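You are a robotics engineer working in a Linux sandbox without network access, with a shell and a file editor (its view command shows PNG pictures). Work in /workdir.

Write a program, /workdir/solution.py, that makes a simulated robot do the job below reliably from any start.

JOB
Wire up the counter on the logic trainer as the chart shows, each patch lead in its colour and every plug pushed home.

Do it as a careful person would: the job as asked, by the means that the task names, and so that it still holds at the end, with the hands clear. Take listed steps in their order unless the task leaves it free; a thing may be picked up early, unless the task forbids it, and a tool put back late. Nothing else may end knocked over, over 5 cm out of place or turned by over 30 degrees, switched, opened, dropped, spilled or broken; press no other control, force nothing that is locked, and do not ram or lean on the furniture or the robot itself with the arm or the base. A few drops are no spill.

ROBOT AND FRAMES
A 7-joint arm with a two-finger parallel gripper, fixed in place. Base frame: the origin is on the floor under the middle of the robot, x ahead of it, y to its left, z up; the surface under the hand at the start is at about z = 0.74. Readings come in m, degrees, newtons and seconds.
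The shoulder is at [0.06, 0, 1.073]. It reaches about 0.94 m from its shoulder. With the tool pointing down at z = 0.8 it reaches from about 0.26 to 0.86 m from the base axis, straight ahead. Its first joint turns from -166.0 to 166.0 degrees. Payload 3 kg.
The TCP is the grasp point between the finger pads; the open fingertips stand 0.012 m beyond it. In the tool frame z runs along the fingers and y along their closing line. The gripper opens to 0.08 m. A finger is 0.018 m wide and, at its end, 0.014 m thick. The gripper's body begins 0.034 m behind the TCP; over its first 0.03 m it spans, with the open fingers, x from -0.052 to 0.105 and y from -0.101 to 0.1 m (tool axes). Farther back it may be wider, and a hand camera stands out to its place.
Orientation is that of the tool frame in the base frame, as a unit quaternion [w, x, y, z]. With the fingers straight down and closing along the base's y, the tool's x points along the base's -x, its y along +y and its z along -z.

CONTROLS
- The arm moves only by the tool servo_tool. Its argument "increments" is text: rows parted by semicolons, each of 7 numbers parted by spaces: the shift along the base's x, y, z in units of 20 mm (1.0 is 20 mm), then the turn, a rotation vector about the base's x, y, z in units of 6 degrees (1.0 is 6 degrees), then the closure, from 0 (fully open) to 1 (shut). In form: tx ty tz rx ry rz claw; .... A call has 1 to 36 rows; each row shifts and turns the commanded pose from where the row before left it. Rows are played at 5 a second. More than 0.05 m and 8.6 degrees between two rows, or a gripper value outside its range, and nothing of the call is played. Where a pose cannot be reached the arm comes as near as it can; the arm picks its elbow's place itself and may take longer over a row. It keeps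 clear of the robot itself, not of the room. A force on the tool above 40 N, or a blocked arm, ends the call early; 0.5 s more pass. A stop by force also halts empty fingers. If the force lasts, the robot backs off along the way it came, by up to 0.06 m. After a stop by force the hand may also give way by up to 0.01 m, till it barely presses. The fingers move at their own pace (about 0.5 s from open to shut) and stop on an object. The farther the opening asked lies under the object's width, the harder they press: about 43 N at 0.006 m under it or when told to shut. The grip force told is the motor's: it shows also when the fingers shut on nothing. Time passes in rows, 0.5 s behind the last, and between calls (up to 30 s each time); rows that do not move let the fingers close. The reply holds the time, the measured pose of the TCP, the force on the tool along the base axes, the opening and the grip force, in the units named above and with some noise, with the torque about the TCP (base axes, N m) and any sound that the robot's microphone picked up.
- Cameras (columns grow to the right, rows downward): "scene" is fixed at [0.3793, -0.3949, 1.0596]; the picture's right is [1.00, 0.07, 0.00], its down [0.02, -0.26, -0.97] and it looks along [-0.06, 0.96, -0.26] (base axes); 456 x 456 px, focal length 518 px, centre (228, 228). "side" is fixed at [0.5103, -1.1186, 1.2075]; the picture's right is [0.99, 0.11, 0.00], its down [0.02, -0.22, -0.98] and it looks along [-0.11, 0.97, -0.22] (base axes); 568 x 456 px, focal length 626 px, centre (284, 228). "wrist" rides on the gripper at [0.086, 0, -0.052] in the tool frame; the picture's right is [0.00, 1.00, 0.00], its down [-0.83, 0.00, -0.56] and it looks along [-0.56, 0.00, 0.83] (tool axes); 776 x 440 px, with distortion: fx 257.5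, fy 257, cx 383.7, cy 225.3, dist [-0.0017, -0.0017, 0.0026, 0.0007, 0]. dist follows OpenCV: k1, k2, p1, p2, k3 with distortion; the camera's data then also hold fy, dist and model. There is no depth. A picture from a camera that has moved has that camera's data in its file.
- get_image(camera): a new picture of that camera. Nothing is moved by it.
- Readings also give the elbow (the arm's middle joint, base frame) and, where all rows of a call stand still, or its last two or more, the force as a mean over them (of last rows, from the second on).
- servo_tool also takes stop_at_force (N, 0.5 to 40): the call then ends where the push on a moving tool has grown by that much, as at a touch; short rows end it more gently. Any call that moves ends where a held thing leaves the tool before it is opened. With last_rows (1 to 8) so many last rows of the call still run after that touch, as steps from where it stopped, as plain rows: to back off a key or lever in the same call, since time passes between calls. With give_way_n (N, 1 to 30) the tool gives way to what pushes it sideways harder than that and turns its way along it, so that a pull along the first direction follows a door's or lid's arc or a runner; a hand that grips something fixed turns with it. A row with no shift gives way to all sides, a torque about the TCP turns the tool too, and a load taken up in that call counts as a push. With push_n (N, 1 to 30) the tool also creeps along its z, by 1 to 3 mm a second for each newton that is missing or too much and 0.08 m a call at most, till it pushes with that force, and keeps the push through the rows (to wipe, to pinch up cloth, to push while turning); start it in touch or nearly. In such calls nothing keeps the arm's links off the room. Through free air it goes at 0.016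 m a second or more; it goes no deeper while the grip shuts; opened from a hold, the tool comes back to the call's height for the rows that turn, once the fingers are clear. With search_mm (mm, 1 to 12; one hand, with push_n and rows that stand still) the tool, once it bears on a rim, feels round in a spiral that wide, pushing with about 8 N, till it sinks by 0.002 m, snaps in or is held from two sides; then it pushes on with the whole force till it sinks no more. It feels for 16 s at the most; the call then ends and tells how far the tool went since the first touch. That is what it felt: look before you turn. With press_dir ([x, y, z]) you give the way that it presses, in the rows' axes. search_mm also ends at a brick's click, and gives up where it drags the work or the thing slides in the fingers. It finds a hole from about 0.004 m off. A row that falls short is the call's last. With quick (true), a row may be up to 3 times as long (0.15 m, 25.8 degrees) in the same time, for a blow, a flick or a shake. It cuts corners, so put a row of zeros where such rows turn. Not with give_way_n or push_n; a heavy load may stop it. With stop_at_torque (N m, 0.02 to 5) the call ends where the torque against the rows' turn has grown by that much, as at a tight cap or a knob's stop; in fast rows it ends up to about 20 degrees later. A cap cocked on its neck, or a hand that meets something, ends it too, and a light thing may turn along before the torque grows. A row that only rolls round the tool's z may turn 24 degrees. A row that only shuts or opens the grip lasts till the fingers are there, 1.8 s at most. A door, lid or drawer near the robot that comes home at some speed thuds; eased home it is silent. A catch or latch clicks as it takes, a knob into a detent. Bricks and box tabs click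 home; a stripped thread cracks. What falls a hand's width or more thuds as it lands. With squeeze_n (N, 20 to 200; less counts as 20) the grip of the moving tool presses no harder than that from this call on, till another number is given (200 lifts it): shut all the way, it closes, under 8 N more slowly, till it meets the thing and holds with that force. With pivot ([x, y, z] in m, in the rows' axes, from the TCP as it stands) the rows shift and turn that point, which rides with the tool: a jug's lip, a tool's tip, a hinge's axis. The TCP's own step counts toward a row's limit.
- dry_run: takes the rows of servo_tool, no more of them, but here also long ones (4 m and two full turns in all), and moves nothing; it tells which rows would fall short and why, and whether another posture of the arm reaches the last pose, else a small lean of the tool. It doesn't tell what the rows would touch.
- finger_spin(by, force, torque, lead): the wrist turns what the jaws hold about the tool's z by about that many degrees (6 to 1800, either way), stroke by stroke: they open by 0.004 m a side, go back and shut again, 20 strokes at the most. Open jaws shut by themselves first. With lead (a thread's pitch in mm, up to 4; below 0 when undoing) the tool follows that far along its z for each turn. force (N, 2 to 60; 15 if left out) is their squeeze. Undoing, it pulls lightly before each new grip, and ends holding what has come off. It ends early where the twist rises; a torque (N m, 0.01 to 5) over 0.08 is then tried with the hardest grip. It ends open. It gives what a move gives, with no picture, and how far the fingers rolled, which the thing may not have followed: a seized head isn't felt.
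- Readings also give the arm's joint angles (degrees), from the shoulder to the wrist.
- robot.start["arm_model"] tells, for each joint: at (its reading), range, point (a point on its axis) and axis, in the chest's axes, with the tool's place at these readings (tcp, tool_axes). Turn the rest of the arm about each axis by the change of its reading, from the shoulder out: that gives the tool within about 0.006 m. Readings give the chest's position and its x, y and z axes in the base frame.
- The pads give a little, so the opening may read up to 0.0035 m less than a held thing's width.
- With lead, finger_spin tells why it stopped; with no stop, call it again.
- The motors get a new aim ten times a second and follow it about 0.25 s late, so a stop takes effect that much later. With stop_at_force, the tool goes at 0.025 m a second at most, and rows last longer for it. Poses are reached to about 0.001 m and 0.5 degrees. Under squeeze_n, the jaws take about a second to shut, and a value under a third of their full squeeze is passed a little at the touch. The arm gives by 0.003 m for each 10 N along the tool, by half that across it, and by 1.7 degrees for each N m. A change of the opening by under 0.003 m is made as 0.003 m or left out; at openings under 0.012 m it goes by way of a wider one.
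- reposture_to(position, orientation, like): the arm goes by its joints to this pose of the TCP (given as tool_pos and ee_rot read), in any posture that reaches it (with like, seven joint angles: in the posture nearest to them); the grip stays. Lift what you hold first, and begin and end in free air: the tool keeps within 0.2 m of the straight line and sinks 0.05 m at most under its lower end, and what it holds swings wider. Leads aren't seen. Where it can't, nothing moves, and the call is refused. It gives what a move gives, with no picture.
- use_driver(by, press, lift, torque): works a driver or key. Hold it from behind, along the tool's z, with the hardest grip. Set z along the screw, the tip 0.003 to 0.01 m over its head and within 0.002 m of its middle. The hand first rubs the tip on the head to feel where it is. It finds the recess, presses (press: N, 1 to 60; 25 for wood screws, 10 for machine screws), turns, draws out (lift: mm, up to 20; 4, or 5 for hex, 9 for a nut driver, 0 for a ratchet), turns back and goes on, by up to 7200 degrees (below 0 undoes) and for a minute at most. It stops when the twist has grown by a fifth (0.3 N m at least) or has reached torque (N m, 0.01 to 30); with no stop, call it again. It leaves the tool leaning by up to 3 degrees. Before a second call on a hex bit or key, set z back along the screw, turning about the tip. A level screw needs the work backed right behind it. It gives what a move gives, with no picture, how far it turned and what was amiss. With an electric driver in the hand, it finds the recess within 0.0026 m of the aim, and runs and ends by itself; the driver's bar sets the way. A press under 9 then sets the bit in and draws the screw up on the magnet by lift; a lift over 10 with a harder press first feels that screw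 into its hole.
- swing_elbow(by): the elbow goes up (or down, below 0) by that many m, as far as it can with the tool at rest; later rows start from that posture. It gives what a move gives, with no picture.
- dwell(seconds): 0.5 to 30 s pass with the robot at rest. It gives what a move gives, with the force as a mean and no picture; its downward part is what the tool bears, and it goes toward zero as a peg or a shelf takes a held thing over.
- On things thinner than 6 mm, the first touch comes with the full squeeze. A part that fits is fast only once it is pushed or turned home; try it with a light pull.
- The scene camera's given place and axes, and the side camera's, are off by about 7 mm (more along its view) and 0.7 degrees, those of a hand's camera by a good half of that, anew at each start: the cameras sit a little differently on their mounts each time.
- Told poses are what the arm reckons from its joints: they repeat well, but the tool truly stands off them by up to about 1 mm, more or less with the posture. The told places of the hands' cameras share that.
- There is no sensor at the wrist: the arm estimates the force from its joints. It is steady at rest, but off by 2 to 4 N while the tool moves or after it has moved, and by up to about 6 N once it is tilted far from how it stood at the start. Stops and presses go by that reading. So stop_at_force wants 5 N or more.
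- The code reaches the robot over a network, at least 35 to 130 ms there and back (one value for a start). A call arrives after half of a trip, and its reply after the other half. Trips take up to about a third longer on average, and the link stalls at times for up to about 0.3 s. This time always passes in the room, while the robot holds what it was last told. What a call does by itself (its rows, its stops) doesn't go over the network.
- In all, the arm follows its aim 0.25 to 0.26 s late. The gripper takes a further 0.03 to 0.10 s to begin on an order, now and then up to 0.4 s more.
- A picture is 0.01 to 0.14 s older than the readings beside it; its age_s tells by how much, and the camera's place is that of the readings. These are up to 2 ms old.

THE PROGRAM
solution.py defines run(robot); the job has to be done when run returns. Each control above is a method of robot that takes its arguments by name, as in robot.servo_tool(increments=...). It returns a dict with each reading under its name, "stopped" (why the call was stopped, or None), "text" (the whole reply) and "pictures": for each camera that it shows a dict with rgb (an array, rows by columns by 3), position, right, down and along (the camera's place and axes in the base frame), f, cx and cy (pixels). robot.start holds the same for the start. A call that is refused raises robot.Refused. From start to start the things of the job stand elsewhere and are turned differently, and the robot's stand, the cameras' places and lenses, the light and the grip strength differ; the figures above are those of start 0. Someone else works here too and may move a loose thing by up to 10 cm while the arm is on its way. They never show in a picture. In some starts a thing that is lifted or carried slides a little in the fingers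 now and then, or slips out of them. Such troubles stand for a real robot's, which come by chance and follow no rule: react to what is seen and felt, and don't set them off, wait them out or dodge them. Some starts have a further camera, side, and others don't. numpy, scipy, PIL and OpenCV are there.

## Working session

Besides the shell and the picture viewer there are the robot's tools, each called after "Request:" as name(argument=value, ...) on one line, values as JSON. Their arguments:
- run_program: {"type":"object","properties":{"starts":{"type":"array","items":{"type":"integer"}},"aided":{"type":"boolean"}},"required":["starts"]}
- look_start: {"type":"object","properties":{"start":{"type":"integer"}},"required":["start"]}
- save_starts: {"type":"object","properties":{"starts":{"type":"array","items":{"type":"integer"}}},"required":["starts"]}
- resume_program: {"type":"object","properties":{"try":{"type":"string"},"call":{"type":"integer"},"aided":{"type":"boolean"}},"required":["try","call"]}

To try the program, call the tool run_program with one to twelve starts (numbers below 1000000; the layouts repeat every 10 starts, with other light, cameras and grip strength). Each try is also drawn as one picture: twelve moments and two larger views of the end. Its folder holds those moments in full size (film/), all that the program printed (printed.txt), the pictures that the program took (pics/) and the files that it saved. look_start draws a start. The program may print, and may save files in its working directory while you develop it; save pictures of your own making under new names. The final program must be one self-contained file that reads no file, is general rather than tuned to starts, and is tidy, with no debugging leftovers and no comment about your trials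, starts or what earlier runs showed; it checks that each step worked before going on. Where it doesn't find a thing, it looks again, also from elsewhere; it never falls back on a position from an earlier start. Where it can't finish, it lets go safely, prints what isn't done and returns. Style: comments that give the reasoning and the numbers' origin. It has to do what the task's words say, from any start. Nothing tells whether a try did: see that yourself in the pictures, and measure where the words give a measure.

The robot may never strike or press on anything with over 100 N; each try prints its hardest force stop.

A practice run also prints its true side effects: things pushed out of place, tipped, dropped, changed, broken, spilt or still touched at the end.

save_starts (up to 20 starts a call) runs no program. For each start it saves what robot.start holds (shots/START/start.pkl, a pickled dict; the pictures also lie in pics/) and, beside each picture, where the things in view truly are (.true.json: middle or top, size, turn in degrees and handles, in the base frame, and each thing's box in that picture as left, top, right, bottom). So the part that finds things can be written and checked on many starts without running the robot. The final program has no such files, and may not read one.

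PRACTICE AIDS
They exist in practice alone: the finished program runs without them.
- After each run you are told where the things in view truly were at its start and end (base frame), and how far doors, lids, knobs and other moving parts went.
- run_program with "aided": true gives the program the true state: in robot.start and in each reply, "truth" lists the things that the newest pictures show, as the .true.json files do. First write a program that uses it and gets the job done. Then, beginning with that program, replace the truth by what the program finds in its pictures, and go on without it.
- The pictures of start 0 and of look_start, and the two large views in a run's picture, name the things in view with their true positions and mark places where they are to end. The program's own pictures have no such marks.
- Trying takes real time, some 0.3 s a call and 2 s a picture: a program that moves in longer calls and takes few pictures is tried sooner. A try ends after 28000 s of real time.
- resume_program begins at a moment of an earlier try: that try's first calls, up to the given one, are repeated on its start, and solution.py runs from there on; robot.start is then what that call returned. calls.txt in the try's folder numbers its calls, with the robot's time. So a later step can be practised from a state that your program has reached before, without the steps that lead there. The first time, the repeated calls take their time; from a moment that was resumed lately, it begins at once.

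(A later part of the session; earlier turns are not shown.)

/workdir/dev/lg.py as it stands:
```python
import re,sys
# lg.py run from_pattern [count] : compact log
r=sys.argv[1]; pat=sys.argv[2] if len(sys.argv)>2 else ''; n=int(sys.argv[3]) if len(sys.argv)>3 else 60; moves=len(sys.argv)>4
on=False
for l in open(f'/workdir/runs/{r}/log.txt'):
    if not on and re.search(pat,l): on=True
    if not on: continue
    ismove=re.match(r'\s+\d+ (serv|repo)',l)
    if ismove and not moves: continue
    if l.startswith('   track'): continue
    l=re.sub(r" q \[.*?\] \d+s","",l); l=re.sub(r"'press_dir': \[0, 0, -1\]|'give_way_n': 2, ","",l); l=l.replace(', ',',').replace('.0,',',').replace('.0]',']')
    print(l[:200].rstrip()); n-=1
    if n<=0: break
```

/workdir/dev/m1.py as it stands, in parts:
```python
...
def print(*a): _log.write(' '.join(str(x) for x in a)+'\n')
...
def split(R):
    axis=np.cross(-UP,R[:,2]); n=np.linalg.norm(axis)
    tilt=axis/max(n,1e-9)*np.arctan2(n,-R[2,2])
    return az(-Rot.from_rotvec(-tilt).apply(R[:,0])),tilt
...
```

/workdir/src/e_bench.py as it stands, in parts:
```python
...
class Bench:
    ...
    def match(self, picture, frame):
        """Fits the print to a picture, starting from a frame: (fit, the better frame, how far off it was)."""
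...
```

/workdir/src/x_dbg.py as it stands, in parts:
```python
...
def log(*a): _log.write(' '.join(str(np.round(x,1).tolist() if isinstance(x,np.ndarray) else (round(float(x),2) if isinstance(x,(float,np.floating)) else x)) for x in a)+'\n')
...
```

```bash
cd /workdir; for s in 30 31 32 33; do echo "--- $s"; grep -E '^## (=====|hang|laid|TROUBLE|up )' runs/017_start$s/log.txt | cut -c1-170; done
```

```text
--- 30
## ===== green 4 0
## hang c [11.3, -0.3, 8.4] tilt 90 | [([-109, -170, 361], 29, 0), ([-173, -190, 91], -170, 84)]
## laid c [11.5, 0.2, 8.8] tilt 90 | [([62, -72, 156], 29, 0), ([-135, -169, -24], -147, 21)]
## up c [-1.8, -1.7, 110.5] tilt 1 | [([61, -54, 11], 36, 89), ([-59, -182, -28], -170, 0)]
## ===== green Q4 0
## up c [-3.5, 2.1, 110.0] tilt 0 | [([60, -55, 11], 0, 90), ([-14, -21, 11], 0, 90)]
## ===== blue 8 0
## hang not seen
## laid not seen
## up not seen
## up not seen
## ===== blue Q8 0
## TROUBLE blue Q8 no loose plug is found
## ===== blue Q8 1
## TROUBLE blue Q8 no loose plug is found
## ===== blue Q8 2
## TROUBLE blue Q8 no loose plug is found
## ===== yellow 2 0
## hang c [9.9, 0.1, 10.3] tilt 90 | [([-102, -190, 87], -127, 76), ([-82, -171, 359], 29, 0)]
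## laid c [9.5, -0.4, 9.7] tilt 90 | [([-96, -193, -25], -153, 18), ([88, -72, 155], 29, 0)]
## up c [-3.7, -0.8, 20.8] tilt 1 | [([-18, -133, -25], -180, 19), ([87, -56, 120], 34, 89)]
## up c [-3.0, -2.2, 111.6] tilt 0 | [([-13, -139, -25], -125, 19), ([90, -55, 11], 0, 90)]
## ===== yellow Q2 0
## up c [-7.7, 0.8, 22.8] tilt 16 | [([-12, 13, 124], -127, 74), ([90, -55, 11], 0, 90)]
## TROUBLE yellow Q2 the plug did not turn upright
## ===== yellow Q2 1
## up c [-4.6, 2.3, 108.8] tilt 0 | [([-14, 12, 11], 0, 90), ([90, -55, 11], 0, 90)]
## ===== red 1 0
## hang c [10.5, 0.1, 8.8] tilt 91 | [([-70, -171, 361], 29, -1), ([-147, -193, 85], -170, 85)]
## laid c [9.9, -0.6, 9.5] tilt 90 | [([100, -71, 156], 29, 0), ([-102, -174, -25], -148, 18)]
## up c [-3.7, -1.1, 112.1] tilt 2 | [([119, -55, 11], 57, 88), ([-14, -185, -28], -174, 0)]
## ===== red Q1 0
## up c [-3.6, 1.9, 106.9] tilt 0 | [([119, -55, 11], 58, 89), ([-14, 45, 11], 0, 90)]
## ===== white CLK 0
## hang c [12.3, -0.2, 8.3] tilt 90 | [([-84, -172, 361], 114, 0), ([-49, -227, 89], -84, 86)]
## laid c [11.6, -0.5, 8.3] tilt 90 | [([-167, 6, 157], 114, 0), ([-105, -209, -45], -74, 52)]
## up c [-5.3, -0.9, 109.1] tilt 1 | [([-59, 45, 11], -73, 89), ([-257, -87, -25], -145, 18)]
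## ===== white SLOW 0
## up c [-3.9, 0.1, 104.7] tilt 0 | [([-58, 46, 11], 0, 90), ([-113, 45, 11], 0, 90)]
## ===== black OUT 0
## hang c [12.3, -0.3, 6.7] tilt 90 | [([-347, -165, 93], -166, 86), ([-284, -164, 364], 25, 0)]
## laid c [11.8, 0.2, 6.8] tilt 90 | [([-206, -183, -23], -115, 36), ([-105, -81, 158], 25, 0)]
## up c [-3.4, -1.1, 111.0] tilt 1 | [([-87, -216, -62], -65, 53), ([-112, -55, 11], -12, 89)]
## ===== black CLEAR 0
## TROUBLE black CLEAR no loose plug is found
## ===== black CLEAR 1
## TROUBLE black CLEAR no loose plug is found
## ===== black CLEAR 2
## TROUBLE black CLEAR no loose plug is found
--- 31
## ===== green 4 0
## hang c [9.8, 0.4, 9.2] tilt 92 | [([-111, -172, 361], 29, -2), ([-163, -199, 89], -168, 84)]
## laid c [9.4, -0.1, 9.2] tilt 92 | [([60, -72, 155], 30, -2), ([-137, -171, -25], -146, 21)]
## up c [-4.1, -2.1, 108.4] tilt 1 | [([60, -55, 10], 35, 89), ([-67, -184, -26], -165, 18)]
## ===== green Q4 0
## up c [-3.9, 2.1, 107.2] tilt 0 | [([60, -55, 10], 0, 90), ([-15, -21, 11], 0, 90)]
## ===== blue 8 0
## hang c [-26.5, 30.3, 258.1] tilt 23 | [([102, -127, -12], 44, 67)]
## laid c [-213.1, -4.6, 189.2] tilt 70 | [([-145, -179, -25], -158, 20)]
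## up c [-139.9, 0.3, 166.3] tilt 72 | [([-66, -156, -26], -176, 18)]
## up c [-92.1, -1.3, 161.9] tilt 60 | [([-33, -119, -22], 112, 30)]
## up c [-109.2, 2.8, 143.9] tilt 71 | [([-41, -136, -26], 120, 19)]
## ===== blue Q8 0
## up not seen
## ===== yellow 2 0
## hang c [11.5, -0.5, 7.6] tilt 90 | [([-94, -188, 91], -127, 74), ([-82, -170, 362], 29, 0)]
## laid c [11.5, -0.0, 7.0] tilt 90 | [([-96, -193, -25], -154, 21), ([90, -72, 158], 29, 0)]
## up c [-0.3, -1.8, 107.6] tilt 0 | [([126, -227, -112], -33, 81), ([90, -55, 10], 0, 90)]
## ===== yellow Q2 0
## TROUBLE yellow Q2 no loose plug is found
## ===== yellow Q2 1
## TROUBLE yellow Q2 no loose plug is found
## ===== yellow Q2 2
## TROUBLE yellow Q2 no loose plug is found
## ===== red 1 0
## hang c [10.7, 0.4, 8.0] tilt 90 | [([-152, -195, 85], -136, 84), ([-69, -171, 361], 29, 0)]
## laid c [10.4, 0.3, 7.7] tilt 90 | [([-95, -191, -25], -155, 20), ([100, -72, 157], 29, 0)]
## up c [-1.8, -2.0, 107.3] tilt 1 | [([-29, -177, -26], 167, 18), ([119, -55, 10], 56, 89)]
## ===== red Q1 0
## up c [-4.6, 1.9, 105.0] tilt 1 | [([-15, 45, 11], 164, 89), ([118, -55, 10], 56, 89)]
## ===== white CLK 0
## hang c [12.8, 0.3, 8.0] tilt 90 | [([-23, -221, 95], -47, 80), ([-83, -170, 362], 114, 0)]
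## laid c [13.2, -0.0, 8.0] tilt 90 | [([-73, -192, -25], -73, 21), ([-167, 8, 157], 114, 0)]
## up c [-0.6, 0.5, 19.6] tilt 0 | [([-151, 76, -15], -172, 52), ([-60, 48, 120], 0, 90)]
## up c [-1.6, 0.5, 19.3] tilt 4 | [([-180, 36, -28], -130, 6), ([-62, 48, 119], -76, 86)]
## up c [-4.8, 0.6, 19.2] tilt 17 | [([-164, 71, -22], 145, 28), ([-61, 49, 119], -76, 73)]
## TROUBLE white CLK the plug does not go home
## ===== white CLK 1
## TROUBLE white CLK the plug is not as it seemed
## ===== white CLK 2
## hang c [11.8, -0.6, 8.5] tilt 90 | [([-126, -205, 175], -141, 73), ([-84, -173, 361], -66, 0)]
## laid c [11.8, -0.4, 8.6] tilt 90 | [([-173, -43, -15], -138, 52), ([-166, 7, 156], -66, 0)]
## up c [0.8, 0.3, 20.8] tilt 6 | [([-184, -55, -24], 17, 23), ([-60, 46, 119], 84, 84)]
## up c [-0.6, 0.3, 20.8] tilt 1 | [([-186, -51, -25], 32, 20), ([-60, 48, 120], 82, 89)]
## up c [2.0, 1.2, 110.8] tilt 1 | [([-194, -55, -24], 103, 24), ([-59, 45, 11], 0, 90)]
## ===== white SLOW 0
## up c [-0.8, 0.3, 22.9] tilt 6 | [([-114, 47, 116], -167, 84), ([-59, 45, 11], 82, 89)]
## up c [-0.9, -0.2, 22.7] tilt 5 | [([-114, 47, 120], -167, 85), ([-58, 44, 11], 82, 89)]
## up c [-1.6, 0.3, 22.4] tilt 5 | [([-114, 47, 120], -167, 85), ([-59, 45, 11], 83, 89)]
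## TROUBLE white SLOW the plug does not go home
## ===== white SLOW 1
## TROUBLE white SLOW the plug lies too near to something
## ===== white SLOW 2
## TROUBLE white SLOW the plug lies too near to something
## ===== black OUT 0
## hang c [11.8, 0.5, 6.9] tilt 102 | [([-284, -165, 363], 22, -12), ([-326, -159, 85], 142, 78)]
## laid c [10.8, -0.2, 7.2] tilt 102 | [([-106, -81, 158], 23, -12), ([-317, -167, -26], 73, 18)]
## up c [-2.9, 0.6, 111.2] tilt 1 | [([-113, -55, 10], -8, 89), ([-258, -186, -29], -173, 0)]
## ===== black CLEAR 0
## up c [-4.7, 0.7, 105.0] tilt 1 | [([-113, -55, 10], 0, 90), ([-58, -20, 10], -26, 89)]
--- 32
## ===== green 4 0
## hang c [9.8, 0.1, 8.4] tilt 94 | [([-132, -200, 90], -117, 77), ([-111, -171, 361], 31, -4)]
## laid c [9.8, -1.1, 8.5] tilt 94 | [([-124, -193, -24], -151, 20), ([60, -72, 156], 31, -4)]
## TROUBLE green 4 the plug did not turn upright
## ===== green 4 1
## hang c [11.4, 0.5, 7.1] tilt 90 | [([-123, -152, 106], -174, 83), ([-109, -170, 362], -152, 0)]
## laid c [11.6, -0.3, 7.2] tilt 90 | [([-66, -118, -23], -180, 23), ([62, -71, 158], -151, 0)]
## up c [-2.0, -2.5, 106.4] tilt 1 | [([-42, -142, -25], -159, 19), ([60, -54, 11], -56, 89)]
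## ===== green Q4 0
## up c [-4.8, 2.6, 106.8] tilt 1 | [([-14, -21, 12], 165, 89), ([60, -55, 11], -55, 89)]
## ===== blue 8 0
## hang not seen
## laid c [-210.9, 10.5, 189.9] tilt 72 | [([-136, -192, -25], -153, 18)]
## up not seen
## up not seen
## ===== blue Q8 0
## TROUBLE blue Q8 no loose plug is found
## ===== blue Q8 1
## TROUBLE blue Q8 no loose plug is found
## ===== blue Q8 2
## TROUBLE blue Q8 no loose plug is found
## ===== yellow 2 0
## hang c [10.9, -0.3, 9.3] tilt 92 | [([-81, -169, 361], 29, -2), ([-100, -188, 100], -130, 78)]
## laid c [10.5, -0.1, 8.2] tilt 92 | [([89, -72, 157], 30, -2), ([-73, -175, -19], -146, 34)]
## up c [-0.7, -1.9, 109.0] tilt 0 | [([89, -55, 11], 0, 90), ([60, -221, -121], -134, 71)]
## ===== yellow Q2 0
## TROUBLE yellow Q2 no loose plug is found
## ===== yellow Q2 1
## TROUBLE yellow Q2 no loose plug is found
## ===== yellow Q2 2
## TROUBLE yellow Q2 no loose plug is found
## ===== red 1 0
## hang c [9.8, -0.2, 10.4] tilt 91 | [([-71, -171, 360], 29, -1), ([-140, -203, 83], -168, 88)]
## laid c [9.2, -0.2, 10.2] tilt 91 | [([99, -72, 155], 30, -1), ([-103, -176, -25], -148, 18)]
## up c [-1.8, -2.1, 109.1] tilt 1 | [([118, -54, 11], 0, 90), ([58, -224, -124], -151, 81)]
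## ===== red Q1 0
## TROUBLE red Q1 no loose plug is found
## ===== red Q1 1
## TROUBLE red Q1 no loose plug is found
## ===== red Q1 2
## TROUBLE red Q1 no loose plug is found
## ===== white CLK 0
## hang c [11.6, 0.1, 7.4] tilt 90 | [([-83, -173, 362], 114, 0), ([-35, -216, 91], -84, 82)]
## laid c [12.9, 0.1, 7.2] tilt 91 | [([-166, 8, 158], 114, -1), ([-85, -217, -26], -72, 36)]
## up c [-1.8, -0.4, 19.7] tilt 0 | [([-58, 45, 125], 0, 90), ([-193, -87, -22], -113, 27)]
## up c [-1.8, 0.1, 19.5] tilt 1 | [([-62, 50, 121], -75, 89), ([-181, -49, -22], -104, 26)]
## up c [-1.9, -0.2, 19.9] tilt 0 | [([-58, 46, 127], 0, 90), ([-174, -42, -21], -107, 30)]
## TROUBLE white CLK the plug does not go home
## ===== white CLK 1
## hang c [13.1, 0.2, 10.1] tilt 90 | [([-84, -171, 359], 115, 0), ([-48, -181, 106], 31, 86)]
## laid c [13.0, 0.0, 9.4] tilt 90 | [([-167, 7, 156], 115, 0), ([-67, -116, -20], 31, 33)]
## up c [-3.0, -0.2, 107.6] tilt 1 | [([-59, 45, 12], -31, 89), ([-136, -138, -22], -101, 27)]
## ===== white SLOW 0
## up c [-1.5, 0.3, 22.5] tilt 4 | [([-58, 45, 12], -31, 89), ([-114, 47, 116], -30, 86)]
## up c [-1.8, -0.1, 22.4] tilt 6 | [([-58, 45, 12], -32, 89), ([-114, 47, 120], -30, 84)]
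## up c [-4.5, 0.1, 108.3] tilt 1 | [([-59, 46, 12], 0, 90), ([-113, 46, 12], -30, 89)]
## ===== black OUT 0
## TROUBLE black OUT the barrel is not between the fingers
## ===== black OUT 1
## TROUBLE black OUT the barrel is not between the fingers
## ===== black OUT 2
## TROUBLE black OUT the barrel is not between the fingers
--- 33
## ===== green 4 0
## hang c [10.0, 0.2, 11.1] tilt 90 | [([-110, -171, 359], 30, 0), ([-182, -187, 92], -171, 83)]
## laid c [10.3, 0.5, 10.3] tilt 90 | [([60, -73, 154], 30, 0), ([-139, -170, -25], -147, 21)]
## up c [-1.4, -3.8, 107.1] tilt 0 | [([62, -55, 10], 0, 90), ([-70, -182, -26], -164, 18)]
## ===== green Q4 0
## up c [-5.2, 1.4, 103.9] tilt 0 | [([62, -56, 10], 0, 90), ([-13, -22, 10], 0, 90)]
## ===== blue 8 0
## hang not seen
## laid c [-213.2, 14.9, 191.9] tilt 72 | [([-137, -196, -26], -154, 18)]
## up not seen
## ===== blue Q8 0
## TROUBLE blue Q8 the plug lies too near to something
## ===== blue Q8 1
## TROUBLE blue Q8 the plug lies too near to something
## ===== blue Q8 2
## TROUBLE blue Q8 the plug lies too near to something
## ===== yellow 2 0
## hang c [11.2, 0.4, 7.9] tilt 90 | [([-90, -198, 94], -99, 81), ([-81, -171, 361], 29, 0)]
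## laid c [12.0, 0.2, 8.1] tilt 89 | [([-90, -205, -26], -143, 18), ([90, -71, 157], 30, 1)]
## up c [-0.4, -3.3, 108.7] tilt 1 | [([48, -250, -70], -130, 65), ([90, -55, 10], 0, 90)]
## ===== yellow Q2 0
## TROUBLE yellow Q2 the plug lies too near to something
## ===== yellow Q2 1
## TROUBLE yellow Q2 the plug lies too near to something
## ===== yellow Q2 2
## TROUBLE yellow Q2 the plug lies too near to something
## ===== red 1 0
## hang c [11.7, 0.5, 9.6] tilt 90 | [([-69, -170, 360], 30, 0), ([-80, -248, 102], -111, 60)]
## laid c [11.8, 0.7, 9.2] tilt 90 | [([101, -72, 156], 30, 0), ([-51, -177, -26], 177, 18)]
## up c [-0.5, -2.5, 107.9] tilt 0 | [([119, -56, 10], 0, 90), ([8, -205, -26], 151, 18)]
## ===== red Q1 0
## up c [16.0, -51.9, 112.8] tilt 90 | [([119, -56, 10], 0, 90), ([29, 7, 5], -171, 0)]
## ===== white CLK 0
## hang c [11.9, 0.1, 9.0] tilt 90 | [([-24, -207, 93], -42, 78), ([-83, -172, 360], 115, 1)]
## laid c [11.8, -0.1, 9.4] tilt 90 | [([-90, -224, -28], -72, 36), ([-166, 6, 156], 115, 0)]
## up c [-2.9, -0.1, 106.5] tilt 1 | [([-157, -29, -26], -107, 18), ([-58, 45, 10], -75, 89)]
## ===== white SLOW 0
## TROUBLE white SLOW the plug lies too near to something
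## ===== white SLOW 1
## TROUBLE white SLOW the plug lies too near to something
## ===== white SLOW 2
## TROUBLE white SLOW the plug is not as it seemed
## ===== black OUT 0
## TROUBLE black OUT the barrel is not between the fingers
## ===== black OUT 1
## hang c [13.2, 0.1, 11.0] tilt 90 | [([-283, -164, 359], 25, 0), ([-343, -176, 100], -156, 83)]
## laid c [12.7, -0.1, 10.7] tilt 90 | [([-104, -81, 154], 25, 0), ([-287, -164, -20], -142, 33)]
## up c [-1.9, -2.3, 107.9] tilt 0 | [([-112, -55, 10], 0, 90), ([-136, -104, -18], -22, 42)]
## ===== black CLEAR 0
## up c [-1.4, -0.0, 107.9] tilt 1 | [([-111, -56, 10], 0, 90), ([-57, -20, 10], 0, 90)]
```

```bash
cd /workdir; python3 dev/lg.py 017_start31 '===== yellow 2 0' 50 m | cut -c1-190
```

```text
## ===== yellow 2 0
  218 serv 371.8 [-13.1,-55.8,149.6] -120 0 F [0.5,-0.3,-1.4] w 18.0
  219 repo 373.6 [150.5,-9.8,165.3] -90 0 F [-1.1,-1.4,0.7] w 18.0
  221 serv 375.7 [259.6,19.3,164.9] -90 0 F [0.3,-1.6,-0.6] w 18.0
   plugs yellow [(0.71,[241,1,-29],-95,1),(0.62,[205,4,-29],-95,0),(0.47,[211,114,-27],89,-9),(0.46,[251,105,-27],85,-9)]
  223 repo 379.0 [286.8,8.3,110.8] -95 0 F [0.2,-1.4,-1.6] w 18.0
  225 serv 380.3 [244.3,27.9,54.7] -95 0 F [0.2,0.1,-0.5] w 24.0
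   plugs yellow [(0.79,[205,3,-28],-97,6),(0.67,[241,1,-29],-95,2),(0.59,[207,0,-21],-111,31),(0.47,[241,-5,-13],-91,57)]
## grasp [241.9,12.1,-20.5] 1.99 -95.0 0.0 24 -12
## table c [26.5,2.1,83.1] tilt 90 | [([205,4,-29],-95,0),([240,1,-29],-95,0)]
  227 serv 383.2 [241.8,12.8,-12.3] -95 0 F [1.3,-1.8,0.9] w 24.0
  228 serv 384.2 [242,12.6,-20.2] -95 0 F [0,-1,0] w 24.0
  229 serv 385.5 [242.2,12.2,-20.8] -95 0 F [-0.2,-1.6,-0.8] w 10.8 {'squeeze_n': 20}
  230 serv 387.1 [242.7,12.3,69.9] -95 0 F [-1.2,-2.1,-2.7] w 10.8
  231 serv 390.9 [242.4,12.3,370] -95 0 F [0.1,0.2,-1.6] w 10.8
  232 serv 395.4 [-91.5,-176,370] 30 0 F [1.5,-1,0.1] w 10.8
## hang c [11.5,-0.5,7.6] tilt 90 | [([-94,-188,91],-127,74),([-82,-170,362],29,0)]
  234 serv 400.8 [80.5,-77.5,165.4] 30 0 F [-1.7,-2,0.1] w 10.8
## laid c [11.5,-0,7] tilt 90 | [([-96,-193,-25],-154,21),([90,-72,158],29,0)]
  236 serv 403.1 [127.5,-133.3,70.2] 89 0 F [0.6,-1,-1.3] w 10.8
   seen 0.83 prior 88.06 beta 88.06 c [11.5,-0.7,7.4]
## before c [12.3,-1.4,7.6] tilt 90 | [([-87,-212,-26],166,17),([127,-121,62],88,0)]
  238 serv 405.0 [127.3,-120.6,7.4] 90 20 F [2.1,-0.4,-0.6] w 10.8
  239 serv 409.9 [127.7,-86.8,30.4] 90 0 F [-0.7,-0.1,-0.9] w 11.1
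  240 serv 411.2 [127.8,-86.4,30.3] 90 0 F [-0.5,-3.3,0.3] w 10.8 {'squeeze_n': 200}
  241 serv 412.4 [128.3,-96.1,16.1] 90 0 F [0.5,-1.6,-0.5] w 10.8
  242 serv 416.4 [128.7,-87.4,15.9] 90 0 F [0.3,-2.9,-0.7] w 10.8 {'stop_at_force': 9} {'stopped': "stopped in row 17: the force on the tool changed by as much as was asked; the commanded po
  243 serv 418.1 [129,-107,75.7] 90 0 F [-0.1,-0.9,-1.1] w 10.8
   flat True [-2.9,-0.6,20.8] 6.72
## upright c [-2,-0.7,19.5] tilt 0 | [([150,-206,-148],-41,89),([130,-109,56],0,90)]
  245 serv 420.1 [129.1,-107.3,116] 45 0 F [0.6,-1.4,-3.2] w 10.8
  246 serv 422.4 [92.3,-53.2,56.4] 45 0 F [-0.1,0.8,-0.5] w 10.8
   hover [0,0,0.1] 6.28
## hover c [-2.9,-0.8,19.2] tilt 1 | [([138,-226,-92],-52,74),([91,-56,37],55,89)]
  248 serv 423.8 [92,-53,49.7] 45 0 F [1.8,-0.4,-0.4] w 10.8
  249 serv 426.0 [92,-52.7,39.4] 45 0 F [1.3,-1.6,2.9] w 10.8 {'stop_at_force': 7}
   felt 0 depth 5.87 hand [0.2,-0.8,5.9]
  250 serv 427.9 [92,-53.2,29.8] 45 0 F [1.2,-2.1,21.9] w 10.8 {'push_n': 24,'give_way_n': 3,} {'heard': 'snap'}
   pushed 24 0 snap [-0.1,-0.3,15.5] F [-0.6,2.2,-21.9]
## in snap c [-2.4,-0.7,19.6] tilt 0 | [([128,-227,-109],-34,80),([90,-55,10],0,90)]
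   end [-0.2,0.6,15.3]
  252 serv 429.0 [92.2,-53.7,29.8] 45 1 F [-1.5,2.9,3.6] w 10.8
  253 serv 430.4 [92.3,-53.7,29.7] 45 0 F [-0.1,-0.7,-0.1] w 17.7
  254 serv 431.7 [92.8,-56.2,57.8] 45 0 F [0.4,-0.2,-3.6] w 17.7
  255 serv 433.1 [92.4,-55.9,118] 45 0 F [1.1,-0.2,-2.5] w 17.7
## up c [-0.3,-1.8,107.6] tilt 0 | [([126,-227,-112],-33,81),([90,-55,10],0,90)]
## ===== yellow Q2 0
  257 serv 433.9 [92.3,-55.9,149.9] 45 0 F [0.1,-0.2,-1.7] w 17.7
  258 repo 438.3 [-126.8,-179.8,164.6] -90 0 F [1.7,-0.2,-1.6] w 17.7
  260 serv 440.3 [-17.3,-149.6,165.3] -90 0 F [-0.6,-2.2,-1.2] w 17.7
```

```bash
cd /workdir; cat dev/show.py; cat dev/plan.py; sed -n 1,60p dev/lib.py; ls runs/017_start31 runs/017_start31/pics | head -30
```

```text
import sys; sys.path.insert(0,'/workdir/dev')
from lib import *
# show.py cols scale run:n,n,n ...
cols,sc=int(sys.argv[1]),float(sys.argv[2]); tiles=[]
for a in sys.argv[3:]:
    run,ns=a.split(':'); P={p['n']:p for p in dataset('/workdir/runs/'+run)}
    for n in map(int,ns.split(',')):
        p=P[n]; v=view(p); im=v.rgb[:,:,::-1].copy()
        if p['cam']=='wrist': im=im[:340]
        im=cv2.resize(im,None,fx=sc,fy=sc,interpolation=cv2.INTER_AREA if sc<1 else cv2.INTER_CUBIC)
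        cv2.putText(im,f"{run[-2:]} {n} {p['tag']} {np.round(p['place']).astype(int).tolist()} {side_and_tilt(p['axes'])[0]:.0f}",(3,14),0,.45,(0,255,255),1); tiles.append(im)
h=max(i.shape[0] for i in tiles); w=max(i.shape[1] for i in tiles)
tiles=[cv2.copyMakeBorder(i,0,h-i.shape[0],0,w-i.shape[1],0) for i in tiles]
while len(tiles)%cols: tiles.append(np.zeros((h,w,3),np.uint8))
cv2.imwrite('/workdir/view/out.png',np.vstack([np.hstack(tiles[i:i+cols]) for i in range(0,len(tiles),cols)]))
import sys; sys.path.insert(0,'/workdir/dev')
from lib import *
def planview(run,ns=None,step=1.8):
    P=[p for p in dataset('/workdir/runs/'+run) if p['cam']=='wrist']
    P=[p for p in P if p['n'] in ns] if ns else P[5:11]
    xs=np.arange(-420,400,step); ys=np.arange(170,-330,-step)
    pts=np.stack([*np.meshgrid(xs,ys),np.full((len(ys),len(xs)),TABLE+3)],-1)
    pts[(np.abs(pts[...,:2])<HALF).all(-1),2]=0
    best=np.zeros(pts.shape[:2])-1; out=np.zeros(pts.shape,np.uint8)
    for p in P:
        v=view(p); q=in_sight(v,pts)*1/np.linalg.norm(pts-v.place,axis=-1); im=v.sample(v.rgb,pts)
        m=(q>best)&(q>0); out[m]=im[m]; best[m]=q[m]
    out=np.clip(out[:,:,::-1]*1.25,0,255).astype(np.uint8).copy()
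    for x in range(-400,400,100):
        for y in range(-300,200,100): cv2.drawMarker(out,(int((x+420)/step),int((170-y)/step)),(0,255,255),0,4,1)
    cv2.putText(out,run,(3,14),0,.45,(0,255,255),1)
    return out
if __name__=='__main__':
    t=[planview(r) for r in sys.argv[1:]]
    while len(t)%3: t.append(t[0]*0)
    cv2.imwrite('/workdir/view/out.png',np.vstack([np.hstack(t[i:i+3]) for i in range(0,len(t),3)]))
import sys,os,time; sys.path.insert(0,'/workdir/dev')
from data import *
for f in sorted(glob.glob('/workdir/src/[c-w]_*.py')): exec(compile(open(f).read(),f,'exec'))
def white_of(P):
    v=view(P[0]); return np.median(v.sample(v.rgb,grid(np.zeros(3),20,4.0)).reshape(-1,3),0)
runs/017_start31:
calls.txt
film
film.png
log.txt
pics
pics.pkl
printed.txt
solution.py

runs/017_start31/pics:
000_scene.json
000_scene.png
000_side.json
000_side.png
000_wrist.json
000_wrist.png
002_wrist.json
002_wrist.png
005_wrist.json
005_wrist.png
007_wrist.json
007_wrist.png
010_wrist.json
010_wrist.png
012_wrist.json
012_wrist.png
016_wrist.json
016_wrist.png
018_wrist.json
```

```bash
cd /workdir; python3 dev/show.py 3 0.8 017_start31:233,235,256,237,244,247
```

```text
(no output)
```

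View /workdir/view/out.png

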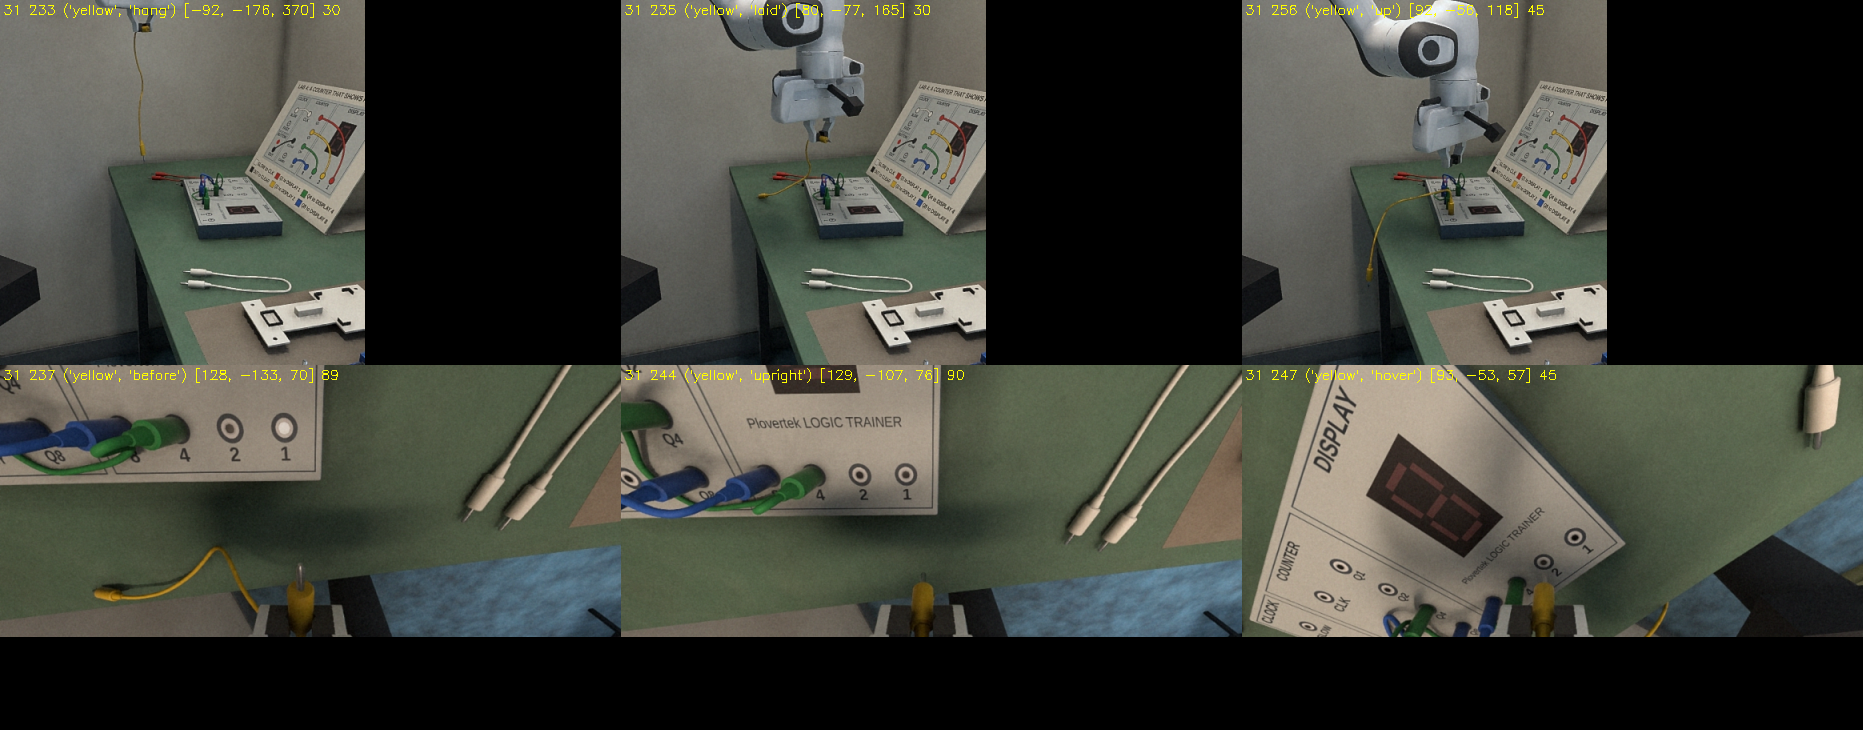

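```bash
cd /workdir; python3 dev/lg.py 017_start32 '===== white CLK 0' 62 m | cut -c1-170 | sed -n '14,62p'
```

```text
  522 serv 1073.3 [292.3,-31,69.4] -75 0 F [1.5,-1.6,-0.1] w 10.8
  523 serv 1077.1 [293.1,-30.7,369.8] -75 0 F [0.8,-0.1,1.1] w 10.8
  524 serv 1083.3 [-78.6,-183.8,369.7] 115 1 F [1.8,-0.5,0] w 10.8
## hang c [11.6,0.1,7.4] tilt 90 | [([-83,-173,362],114,0),([-35,-216,91],-84,82)]
  526 serv 1088.8 [-160.9,-3.5,165.3] 115 0 F [0.2,-0.9,0] w 10.8
## laid c [12.9,0.1,7.2] tilt 91 | [([-166,8,158],114,-1),([-85,-217,-26],-72,36)]
  528 serv 1092.5 [-187.6,-12.6,69.5] 0 0 F [1.4,-0.4,0.2] w 10.8
   seen 0.76 prior 88.69 beta 86.69 c [11.8,-0.7,8.1]
## before c [11.3,-0.7,6.9] tilt 90 | [([-176,-13,62],0,0),([-111,-240,-48],-107,36)]
  530 serv 1094.6 [-177.4,-11.1,7.6] 0 21 F [0.1,-1.5,0.1] w 10.8
  531 serv 1099.0 [-140.9,-12.4,32] -1 0 F [0.9,-0.3,0.5] w 11.0
  532 serv 1100.2 [-141.2,-11.7,32.1] 0 0 F [2.4,-0.2,0] w 10.8 {'squeeze_n': 200}
  533 serv 1101.4 [-151.1,-12.1,15.3] 0 0 F [0.8,-0.9,0.7] w 10.8
  534 serv 1106.0 [-144.5,-12.6,16.3] 0 0 F [1.4,-1.2,0.5] w 10.6 {'stop_at_force': 9} {'stopped': "stopped in row 20: the force on the tool changed by as much as was ask
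  535 serv 1107.7 [-164.1,-12,76.1] 0 0 F [0.6,0.3,-0.1] w 10.6
   flat True [-0.7,-0.8,18.8] 7.61
## upright c [-3.1,-0.5,19.4] tilt 2 | [([-166,-12,56],-9,88),([-128,-240,-51],-58,47)]
  537 serv 1110.4 [-164.3,-11.9,113.6] -65 0 F [2,-1.3,0] w 10.6
  538 serv 1113.3 [-58.7,43.5,54.6] -65 0 F [0.2,-0.1,0.5] w 10.6
   hover [0,-0.1,1.1] 5.61
## hover c [-2.8,-0.4,19.5] tilt 0 | [([-59,45,35],0,90),([-208,-142,-26],-104,15)]
## in  c [-2.9,-0.5,19.5] tilt 0 | [([-59,45,35],0,90),([-208,-143,-26],-104,15)]
   end [1.5,0.5,-11.4]
  541 serv 1114.5 [-58.2,43.1,54.6] -65 0 F [0.2,0.1,0.4] w 10.6
  542 serv 1115.9 [-58.2,42.9,85.1] -65 0 F [1.1,-0.5,-0.1] w 10.6
  543 serv 1117.3 [-57.7,42.9,144.9] -65 0 F [2.1,0.6,0.8] w 10.6
## up c [-1.8,-0.4,19.7] tilt 0 | [([-58,45,125],0,90),([-193,-87,-22],-113,27)]
  545 serv 1119.2 [-153.2,-12.3,144.4] -65 0 F [0.5,-0.9,1.4] w 10.6
  546 serv 1121.6 [-153.1,-11.5,144.6] 0 0 F [-0.8,-0.6,1] w 10.6
  547 serv 1124.8 [-152,-12.2,15.9] 0 0 F [1.6,0.1,2.8] w 10.6
  548 serv 1128.8 [-146.5,-13.2,17.3] 0 0 F [-3.5,-2.4,1.5] w 10.6 {'stop_at_force': 9} {'stopped': "stopped in row 17: the force on the tool changed by as much as was as
  549 serv 1130.5 [-165.3,-12.1,76.1] 0 0 F [0.6,-1.7,-1.3] w 10.6
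   flat True [1.6,-0.8,17.3] 7.27
## upright c [-2,-1.3,19.4] tilt 0 | [([-167,-12,56],0,90),([-222,-123,-28],67,0)]
  551 serv 1133.2 [-165.6,-12.3,111.7] -65 0 F [-1,-0.3,2.2] w 10.6
  552 serv 1136.2 [-60,46.2,53.9] -65 0 F [1.1,0.2,1.7] w 10.6
   hover [0,0.1,0.3] 5.49
## hover c [-2.9,-0.4,19.5] tilt 0 | [([-61,48,34],0,90),([-193,-68,-25],-25,19)]
  554 serv 1137.6 [-59.1,47,46.2] -65 0 F [0.7,-1,-0.4] w 10.6
  555 serv 1139.0 [-59.3,47.2,45.7] -65 0 F [0.4,-1.2,0.5] w 10.6 {'stop_at_force': 7} {'stopped': "stopped in row 4: the force on the tool changed by as much as was aske
   felt 0 depth -3.95 hand [-1,-0.5,-3.9]
  556 serv 1139.8 [-59.4,46.8,50.5] -65 0 F [0.3,-1.4,-1.2] w 10.6
  557 serv 1140.8 [-57.3,43.6,45.4] -65 0 F [-1.2,-0.4,-0.4] w 10.6
  558 serv 1142.8 [-58.1,44,39.9] -65 0 F [0.4,-1.1,-0.7] w 10.6 {'stop_at_force': 7} {'stopped': "stopped in row 7: the force on the tool changed by as much as was asked
   felt 3 depth 1.85 hand [2.5,-0.3,1.9]
  559 serv 1143.6 [-57.1,43.3,45.7] -65 0 F [0.2,-0.2,2] w 10.6
  560 serv 1144.8 [-61,48.3,45.9] -65 0 F [0.7,-0.9,2.1] w 10.6
  561 serv 1146.0 [-61.6,49,45.7] -65 0 F [0.7,0.3,1.2] w 10.6 {'stop_at_force': 7} {'stopped': "stopped in row 3: the force on the tool changed by as much as was asked; 
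   felt -3 depth -3.95 hand [-3.6,0.8,-3.9]
```

```bash
cd /workdir; cat > dev/ins.py <<'E'
import re,sys,glob
# one line for each insertion attempt
for f in sorted(glob.glob(f'/workdir/runs/{sys.argv[1]}*/log.txt')):
    run=f.split('/')[-2]; cur=''; s=''
    for l in open(f):
        l=l.strip().replace(', ',',')
        if l.startswith('## ====='): cur=l[9:]
        m=re.match(r'flat (\w+) \[(.*?)\]',l)
        if m: s=f'{run[-2:]} {cur:16s} {m[1][0]} est[{m[2]}]'
        m=re.match(r'## upright c \[(.*?)\] tilt (\d+)',l)
        if m: s+=f' true[{m[1]}] t{m[2]}'
        m=re.match(r'hover \[(.*?)\]',l)
        if m: s+=f' hov[{m[1]}]'
        m=re.match(r'## hover c \[(.*?)\] tilt (\d+)',l)
        if m: s+=f' t{m[2]}'
        m=re.match(r'felt (\S+) depth (\S+)',l)
        if m: s+=f' f{m[1]}:{float(m[2]):.1f}'
        m=re.match(r'pushed (\S+) (\S+) (\w*) ?\[(.*?)\]',l)
        if m: s+=f' p{m[1]}:{m[4].split(",")[2]}'
        if l.startswith('## in') or (l.startswith('## TROUBLE') and 'upright' in l):
            ok='snap' in l
            if not ok or len(sys.argv)>2: print(s,'OK' if ok else 'FAIL', 'notupright' if 'TROUBLE' in l else '')
            s=''
E
python3 dev/ins.py 017
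```

```text
30 blue 8 0         T est[-2.0,0.4,21.5] hov[0.0,0.0,-0.0] f0:2.7 f3:0.9 f-3:1.5 FAIL 
30 yellow 2 0       T est[-4.1,0.4,22.8] true[-2.2,0.6,21.0] t0 hov[0.0,0.1,-0.2] t0 f0:1.5 f3:1.3 f-3:1.5 FAIL 
30 yellow Q2 0      T est[-6.4,0.3,19.9] true[-7.7,-0.0,23.2] t16 hov[0.0,-0.9,1.3] t16 FAIL 
30 yellow Q2 0      F est[-7.4,0.9,20.5] true[-7.3,0.1,23.1] t17 FAIL notupright
31 blue 8 0         T est[-2.3,-0.6,22.5] true[-96.6,-206.6,102.5] t72 hov[0.0,0.3,-0.2] f0:2.0 f3:0.6 f-3:1.1 FAIL 
31 blue 8 0         T est[-2.4,-0.6,22.6] true[-52.6,-157.5,100.9] t72 hov[0.0,0.3,-0.1] f0:2.0 f3:1.0 f-3:1.0 FAIL 
31 white CLK 0      T est[0.4,-0.8,18.8] true[-1.3,-0.8,20.2] t1 hov[0.0,-0.1,0.3] t1 f0:2.2 f3:1.9 f-3:-2.0 FAIL 
31 white CLK 0      T est[-0.2,-0.9,18.5] true[-2.2,-0.2,19.6] t3 hov[0.0,0.0,0.1] t3 f0:-1.9 f3:2.3 f-3:-1.5 FAIL 
31 white CLK 0      T est[-3.0,-0.8,16.0] true[-6.0,-0.5,19.6] t17 hov[0.0,0.1,0.3] t18 f0:-3.3 f3:-3.0 f-3:-2.8 FAIL 
31 white CLK 2      T est[0.4,-1.2,20.0] true[-1.3,-0.7,20.7] t1 hov[0.0,0.1,-0.0] t0 f0:1.6 f3:-1.8 f-3:-1.0 FAIL 
31 white CLK 2      T est[0.0,-0.8,20.1] true[-1.2,-0.5,20.4] t1 hov[0.0,-0.1,-0.0] t1 f0:-1.6 f3:-1.6 f-3:-1.8 FAIL 
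31 white SLOW 0     T est[-1.3,-0.8,22.7] true[-3.4,-0.3,23.4] t0 hov[0.0,-0.1,-0.2] t1 f0:1.4 f3:-1.3 f-3:1.5 FAIL 
31 white SLOW 0     T est[-1.2,-0.9,22.1] true[-2.6,-1.0,22.8] t1 hov[0.0,0.0,0.4] t0 f0:1.7 f3:-2.0 f-3:-1.3 FAIL 
31 white SLOW 0     T est[-1.8,-0.9,22.6] true[-3.4,-0.5,22.8] t0 hov[0.0,-0.1,0.5] t0 f0:1.8 f3:-1.5 f-3:-0.3 FAIL 
32 green 4 0        F est[-6.3,-0.3,21.6] true[-5.3,-1.2,19.6] t1 FAIL notupright
32 blue 8 0         T est[-1.8,-0.3,21.1] true[-92.9,13.0,229.4] t2 hov[0.0,-0.4,-0.0] f0:2.0 f3:0.8 f-3:0.8 FAIL 
32 white CLK 0      T est[-0.7,-0.8,18.8] true[-3.1,-0.5,19.4] t2 hov[0.0,-0.1,1.1] t0 FAIL 
32 white CLK 0      T est[1.6,-0.8,17.3] true[-2.0,-1.3,19.4] t0 hov[0.0,0.1,0.3] t0 f0:-4.0 f3:1.9 f-3:-4.0 FAIL 
32 white CLK 0      T est[-0.8,-0.2,21.0] true[-2.5,-1.7,19.3] t0 hov[0.0,-0.7,-1.2] t0 FAIL 
32 white SLOW 0     T est[-1.9,-0.6,22.4] true[-4.0,-0.5,22.5] t1 hov[0.0,0.7,-0.3] t1 f0:-1.9 f3:-2.0 f-3:3.5 FAIL 
32 white SLOW 0     T est[-1.6,-0.8,22.2] true[-3.9,-1.2,22.7] t0 hov[0.0,-0.3,0.8] t0 f0:-1.4 f3:-2.1 f-3:-1.2 FAIL 
34 green 4 0        T est[-5.2,0.3,21.3] true[-2.8,-0.0,19.9] t0 hov[0.0,-0.3,0.6] t0 f0:1.8 f3:1.6 f-3:2.0 FAIL 
34 yellow Q2 0      T est[-2.7,-0.0,19.8] true[-1.8,0.3,19.1] t0 hov[0.0,0.1,4.3] t1 FAIL 
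34 white SLOW 0     T est[0.0,-0.2,21.2] true[0.0,-0.7,20.7] t1 hov[0.0,-0.4,3.3] t0 FAIL 
34 white SLOW 0     T est[-0.1,-0.2,20.9] true[-0.6,-0.5,21.3] t1 hov[0.0,-0.3,6.4] t1 FAIL 
34 white SLOW 0     F est[-4.8,-0.0,16.3] true[-4.8,-0.9,19.9] t23 FAIL notupright
35 blue 8 0         T est[-2.2,-0.0,22.0] hov[0.0,-0.3,0.2] f0:2.9 f3:1.2 f-3:1.8 FAIL 
35 white CLK 0      T est[0.1,-0.3,21.5] true[-1.0,-0.5,20.5] t1 hov[0.0,-0.1,-0.2] t1 f0:3.4 f3:-0.4 f-3:3.1 FAIL 
35 white CLK 0      T est[-2.4,-0.0,18.8] true[-3.7,-0.3,20.7] t13 hov[0.0,-0.3,0.2] t14 f0:-2.4 f3:-2.5 f-3:-2.5 FAIL 
35 white CLK 0      T est[-1.9,-0.2,18.5] true[-3.3,-1.1,20.0] t12 hov[0.0,-0.1,0.2] t13 f0:-2.8 f3:-2.8 f-3:-2.8 FAIL 
35 white CLK 1      T est[-0.4,-0.3,19.4] true[0.1,-0.2,17.5] t1 hov[0.0,-0.3,3.2] t4 FAIL 
35 white CLK 1      F est[-4.4,-0.2,17.1] true[-4.3,-0.5,18.3] t19 FAIL notupright
35 white CLK 2      T est[1.1,-0.2,18.1] true[0.5,-1.0,18.0] t4 hov[0.0,-0.3,-0.4] t4 f0:-0.7 f3:3.5 f-3:-0.5 FAIL 
35 white CLK 2      T est[0.8,-0.3,17.9] true[0.8,-1.1,17.9] t4 hov[0.0,-0.1,-0.2] t5 f0:-0.3 f3:2.6 f-3:-0.7 FAIL 
35 black OUT 0      T est[-0.4,-0.3,20.1] true[1.1,-0.2,17.4] t1 hov[0.0,0.4,1.0] t4 FAIL 
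36 green Q4 0       T est[-3.8,0.3,22.8] true[-5.2,-1.0,22.9] t1 hov[0.0,-0.4,0.1] t1 f0:2.7 f3:-0.7 f-3:-0.8 FAIL 
36 green Q4 0       T est[-4.1,0.3,22.5] true[-4.7,-1.5,22.9] t0 hov[0.0,-0.6,0.5] t1 f0:2.6 f3:-1.3 f-3:-1.0 FAIL 
36 red Q1 0         T est[-0.9,-0.2,19.9] true[-0.2,-1.5,20.7] t0 hov[0.0,0.0,3.5] t0 FAIL 
37 white CLK 0      T est[-0.5,-0.6,18.1] true[-2.8,-1.5,19.5] t5 hov[0.0,-0.1,-0.3] t5 f0:-2.0 f3:1.7 f-3:-2.0 FAIL 
37 white CLK 0      T est[-1.1,-0.6,18.7] true[-2.5,-1.5,19.8] t4 hov[0.0,0.0,0.1] t4 f0:-1.4 f3:2.7 f-3:-1.4 FAIL 
37 white CLK 0      T est[-1.3,-0.6,17.8] true[-3.6,-0.9,19.5] t9 hov[0.0,-0.1,-0.5] t9 f0:-2.2 f3:-1.0 f-3:-1.7 FAIL 
37 white CLK 1      T est[-0.3,-0.5,19.0] true[-2.6,-0.7,20.2] t3 hov[0.0,-0.1,0.2] t3 f0:-1.9 f3:2.4 f-3:-1.6 FAIL 
37 white CLK 1      T est[-0.7,-0.5,18.3] true[-3.1,-1.1,20.0] t7 hov[0.0,-0.1,-0.2] t8 f0:-2.3 f3:-1.1 f-3:-2.1 FAIL 
37 white CLK 1      T est[-1.1,-0.3,20.9] true[-2.8,-1.0,20.0] t7 hov[0.0,-0.3,-2.4] t7 FAIL 
37 white SLOW 0     T est[0.6,-0.5,20.0] true[-1.3,-1.1,20.8] t0 hov[0.0,-0.1,-0.1] t0 f0:-0.1 f3:-1.1 f-3:2.5 FAIL 
38 green Q4 0       T est[-1.6,0.9,18.8] true[-2.8,0.1,19.1] t3 hov[0.0,-0.3,0.2] t3 f0:2.7 f3:-0.8 f-3:-0.9 FAIL 
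38 green Q4 0       T est[-3.3,0.7,19.5] true[-2.7,0.3,19.6] t1 hov[0.0,-0.1,0.2] t0 f0:3.2 f3:-0.2 f-3:-0.1 FAIL 
38 green Q4 0       T est[-3.4,0.6,19.3] true[-3.4,0.5,19.7] t1 hov[0.0,0.0,0.2] t0 f0:3.1 f3:-0.3 f-3:-0.1 FAIL 
38 green Q4 1       T est[-5.2,0.7,25.0] true[-6.3,-0.4,24.8] t1 hov[0.0,-0.3,-0.2] t1 f0:3.4 f3:-0.1 f-3:-0.1 FAIL 
38 blue 8 0         T est[-1.2,0.9,20.2] hov[0.0,-0.3,-0.0] f0:3.2 f3:-0.2 f-3:-0.1 FAIL 
38 red Q1 0         T est[-0.6,0.4,20.0] true[-1.1,-0.0,20.9] t1 hov[0.0,0.0,0.3] t0 f0:3.4 f3:-1.2 f-3:-1.2 FAIL 
38 white SLOW 0     F est[-6.1,0.4,16.1] true[-7.5,0.5,16.3] t1 FAIL notupright
39 green Q4 0       T est[-3.9,-0.6,26.9] true[-2.2,0.2,19.7] t0 hov[0.0,0.7,-5.4] t0 FAIL 
39 green Q4 0       T est[-4.3,-0.0,26.9] true[-2.2,0.5,19.5] t0 hov[0.0,0.0,-5.2] t0 FAIL 
39 blue 8 0         T est[-3.0,0.3,20.5] true[-103.7,-207.8,101.2] t77 hov[0.0,0.0,0.2] t72 f0:3.4 f3:1.1 f-3:1.1 FAIL 
39 blue 8 0         T est[-3.3,0.3,20.3] hov[0.0,0.0,0.2] f0:3.5 f3:0.9 f-3:0.9 FAIL 
39 red Q1 0         T est[2.8,-0.0,15.0] true[1.3,-0.0,15.4] t5 hov[0.0,-0.1,2.4] t6 FAIL 
39 red Q1 0         T est[2.2,-0.0,15.5] true[1.9,0.7,14.9] t6 hov[0.0,-0.6,-2.4] t5 FAIL 
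39 red Q1 0         T est[2.4,-0.0,15.3] true[1.6,0.2,15.2] t5 hov[0.0,0.0,3.3] t6 FAIL 
39 white CLK 0      T est[-1.8,-0.3,20.2] true[-1.0,-0.8,19.0] t2 hov[0.0,-0.1,-0.1] t3 f0:1.6 f3:-0.0 f-3:0.3 FAIL 
39 white CLK 0      T est[-2.5,-0.2,19.1] true[-2.3,-0.6,18.8] t7 hov[0.0,-0.3,-0.1] t7 f0:-0.6 f3:0.5 f-3:-0.6 FAIL 
39 white CLK 0      F est[-3.8,-0.2,17.7] true[-3.6,-0.4,18.8] t13 FAIL notupright
```

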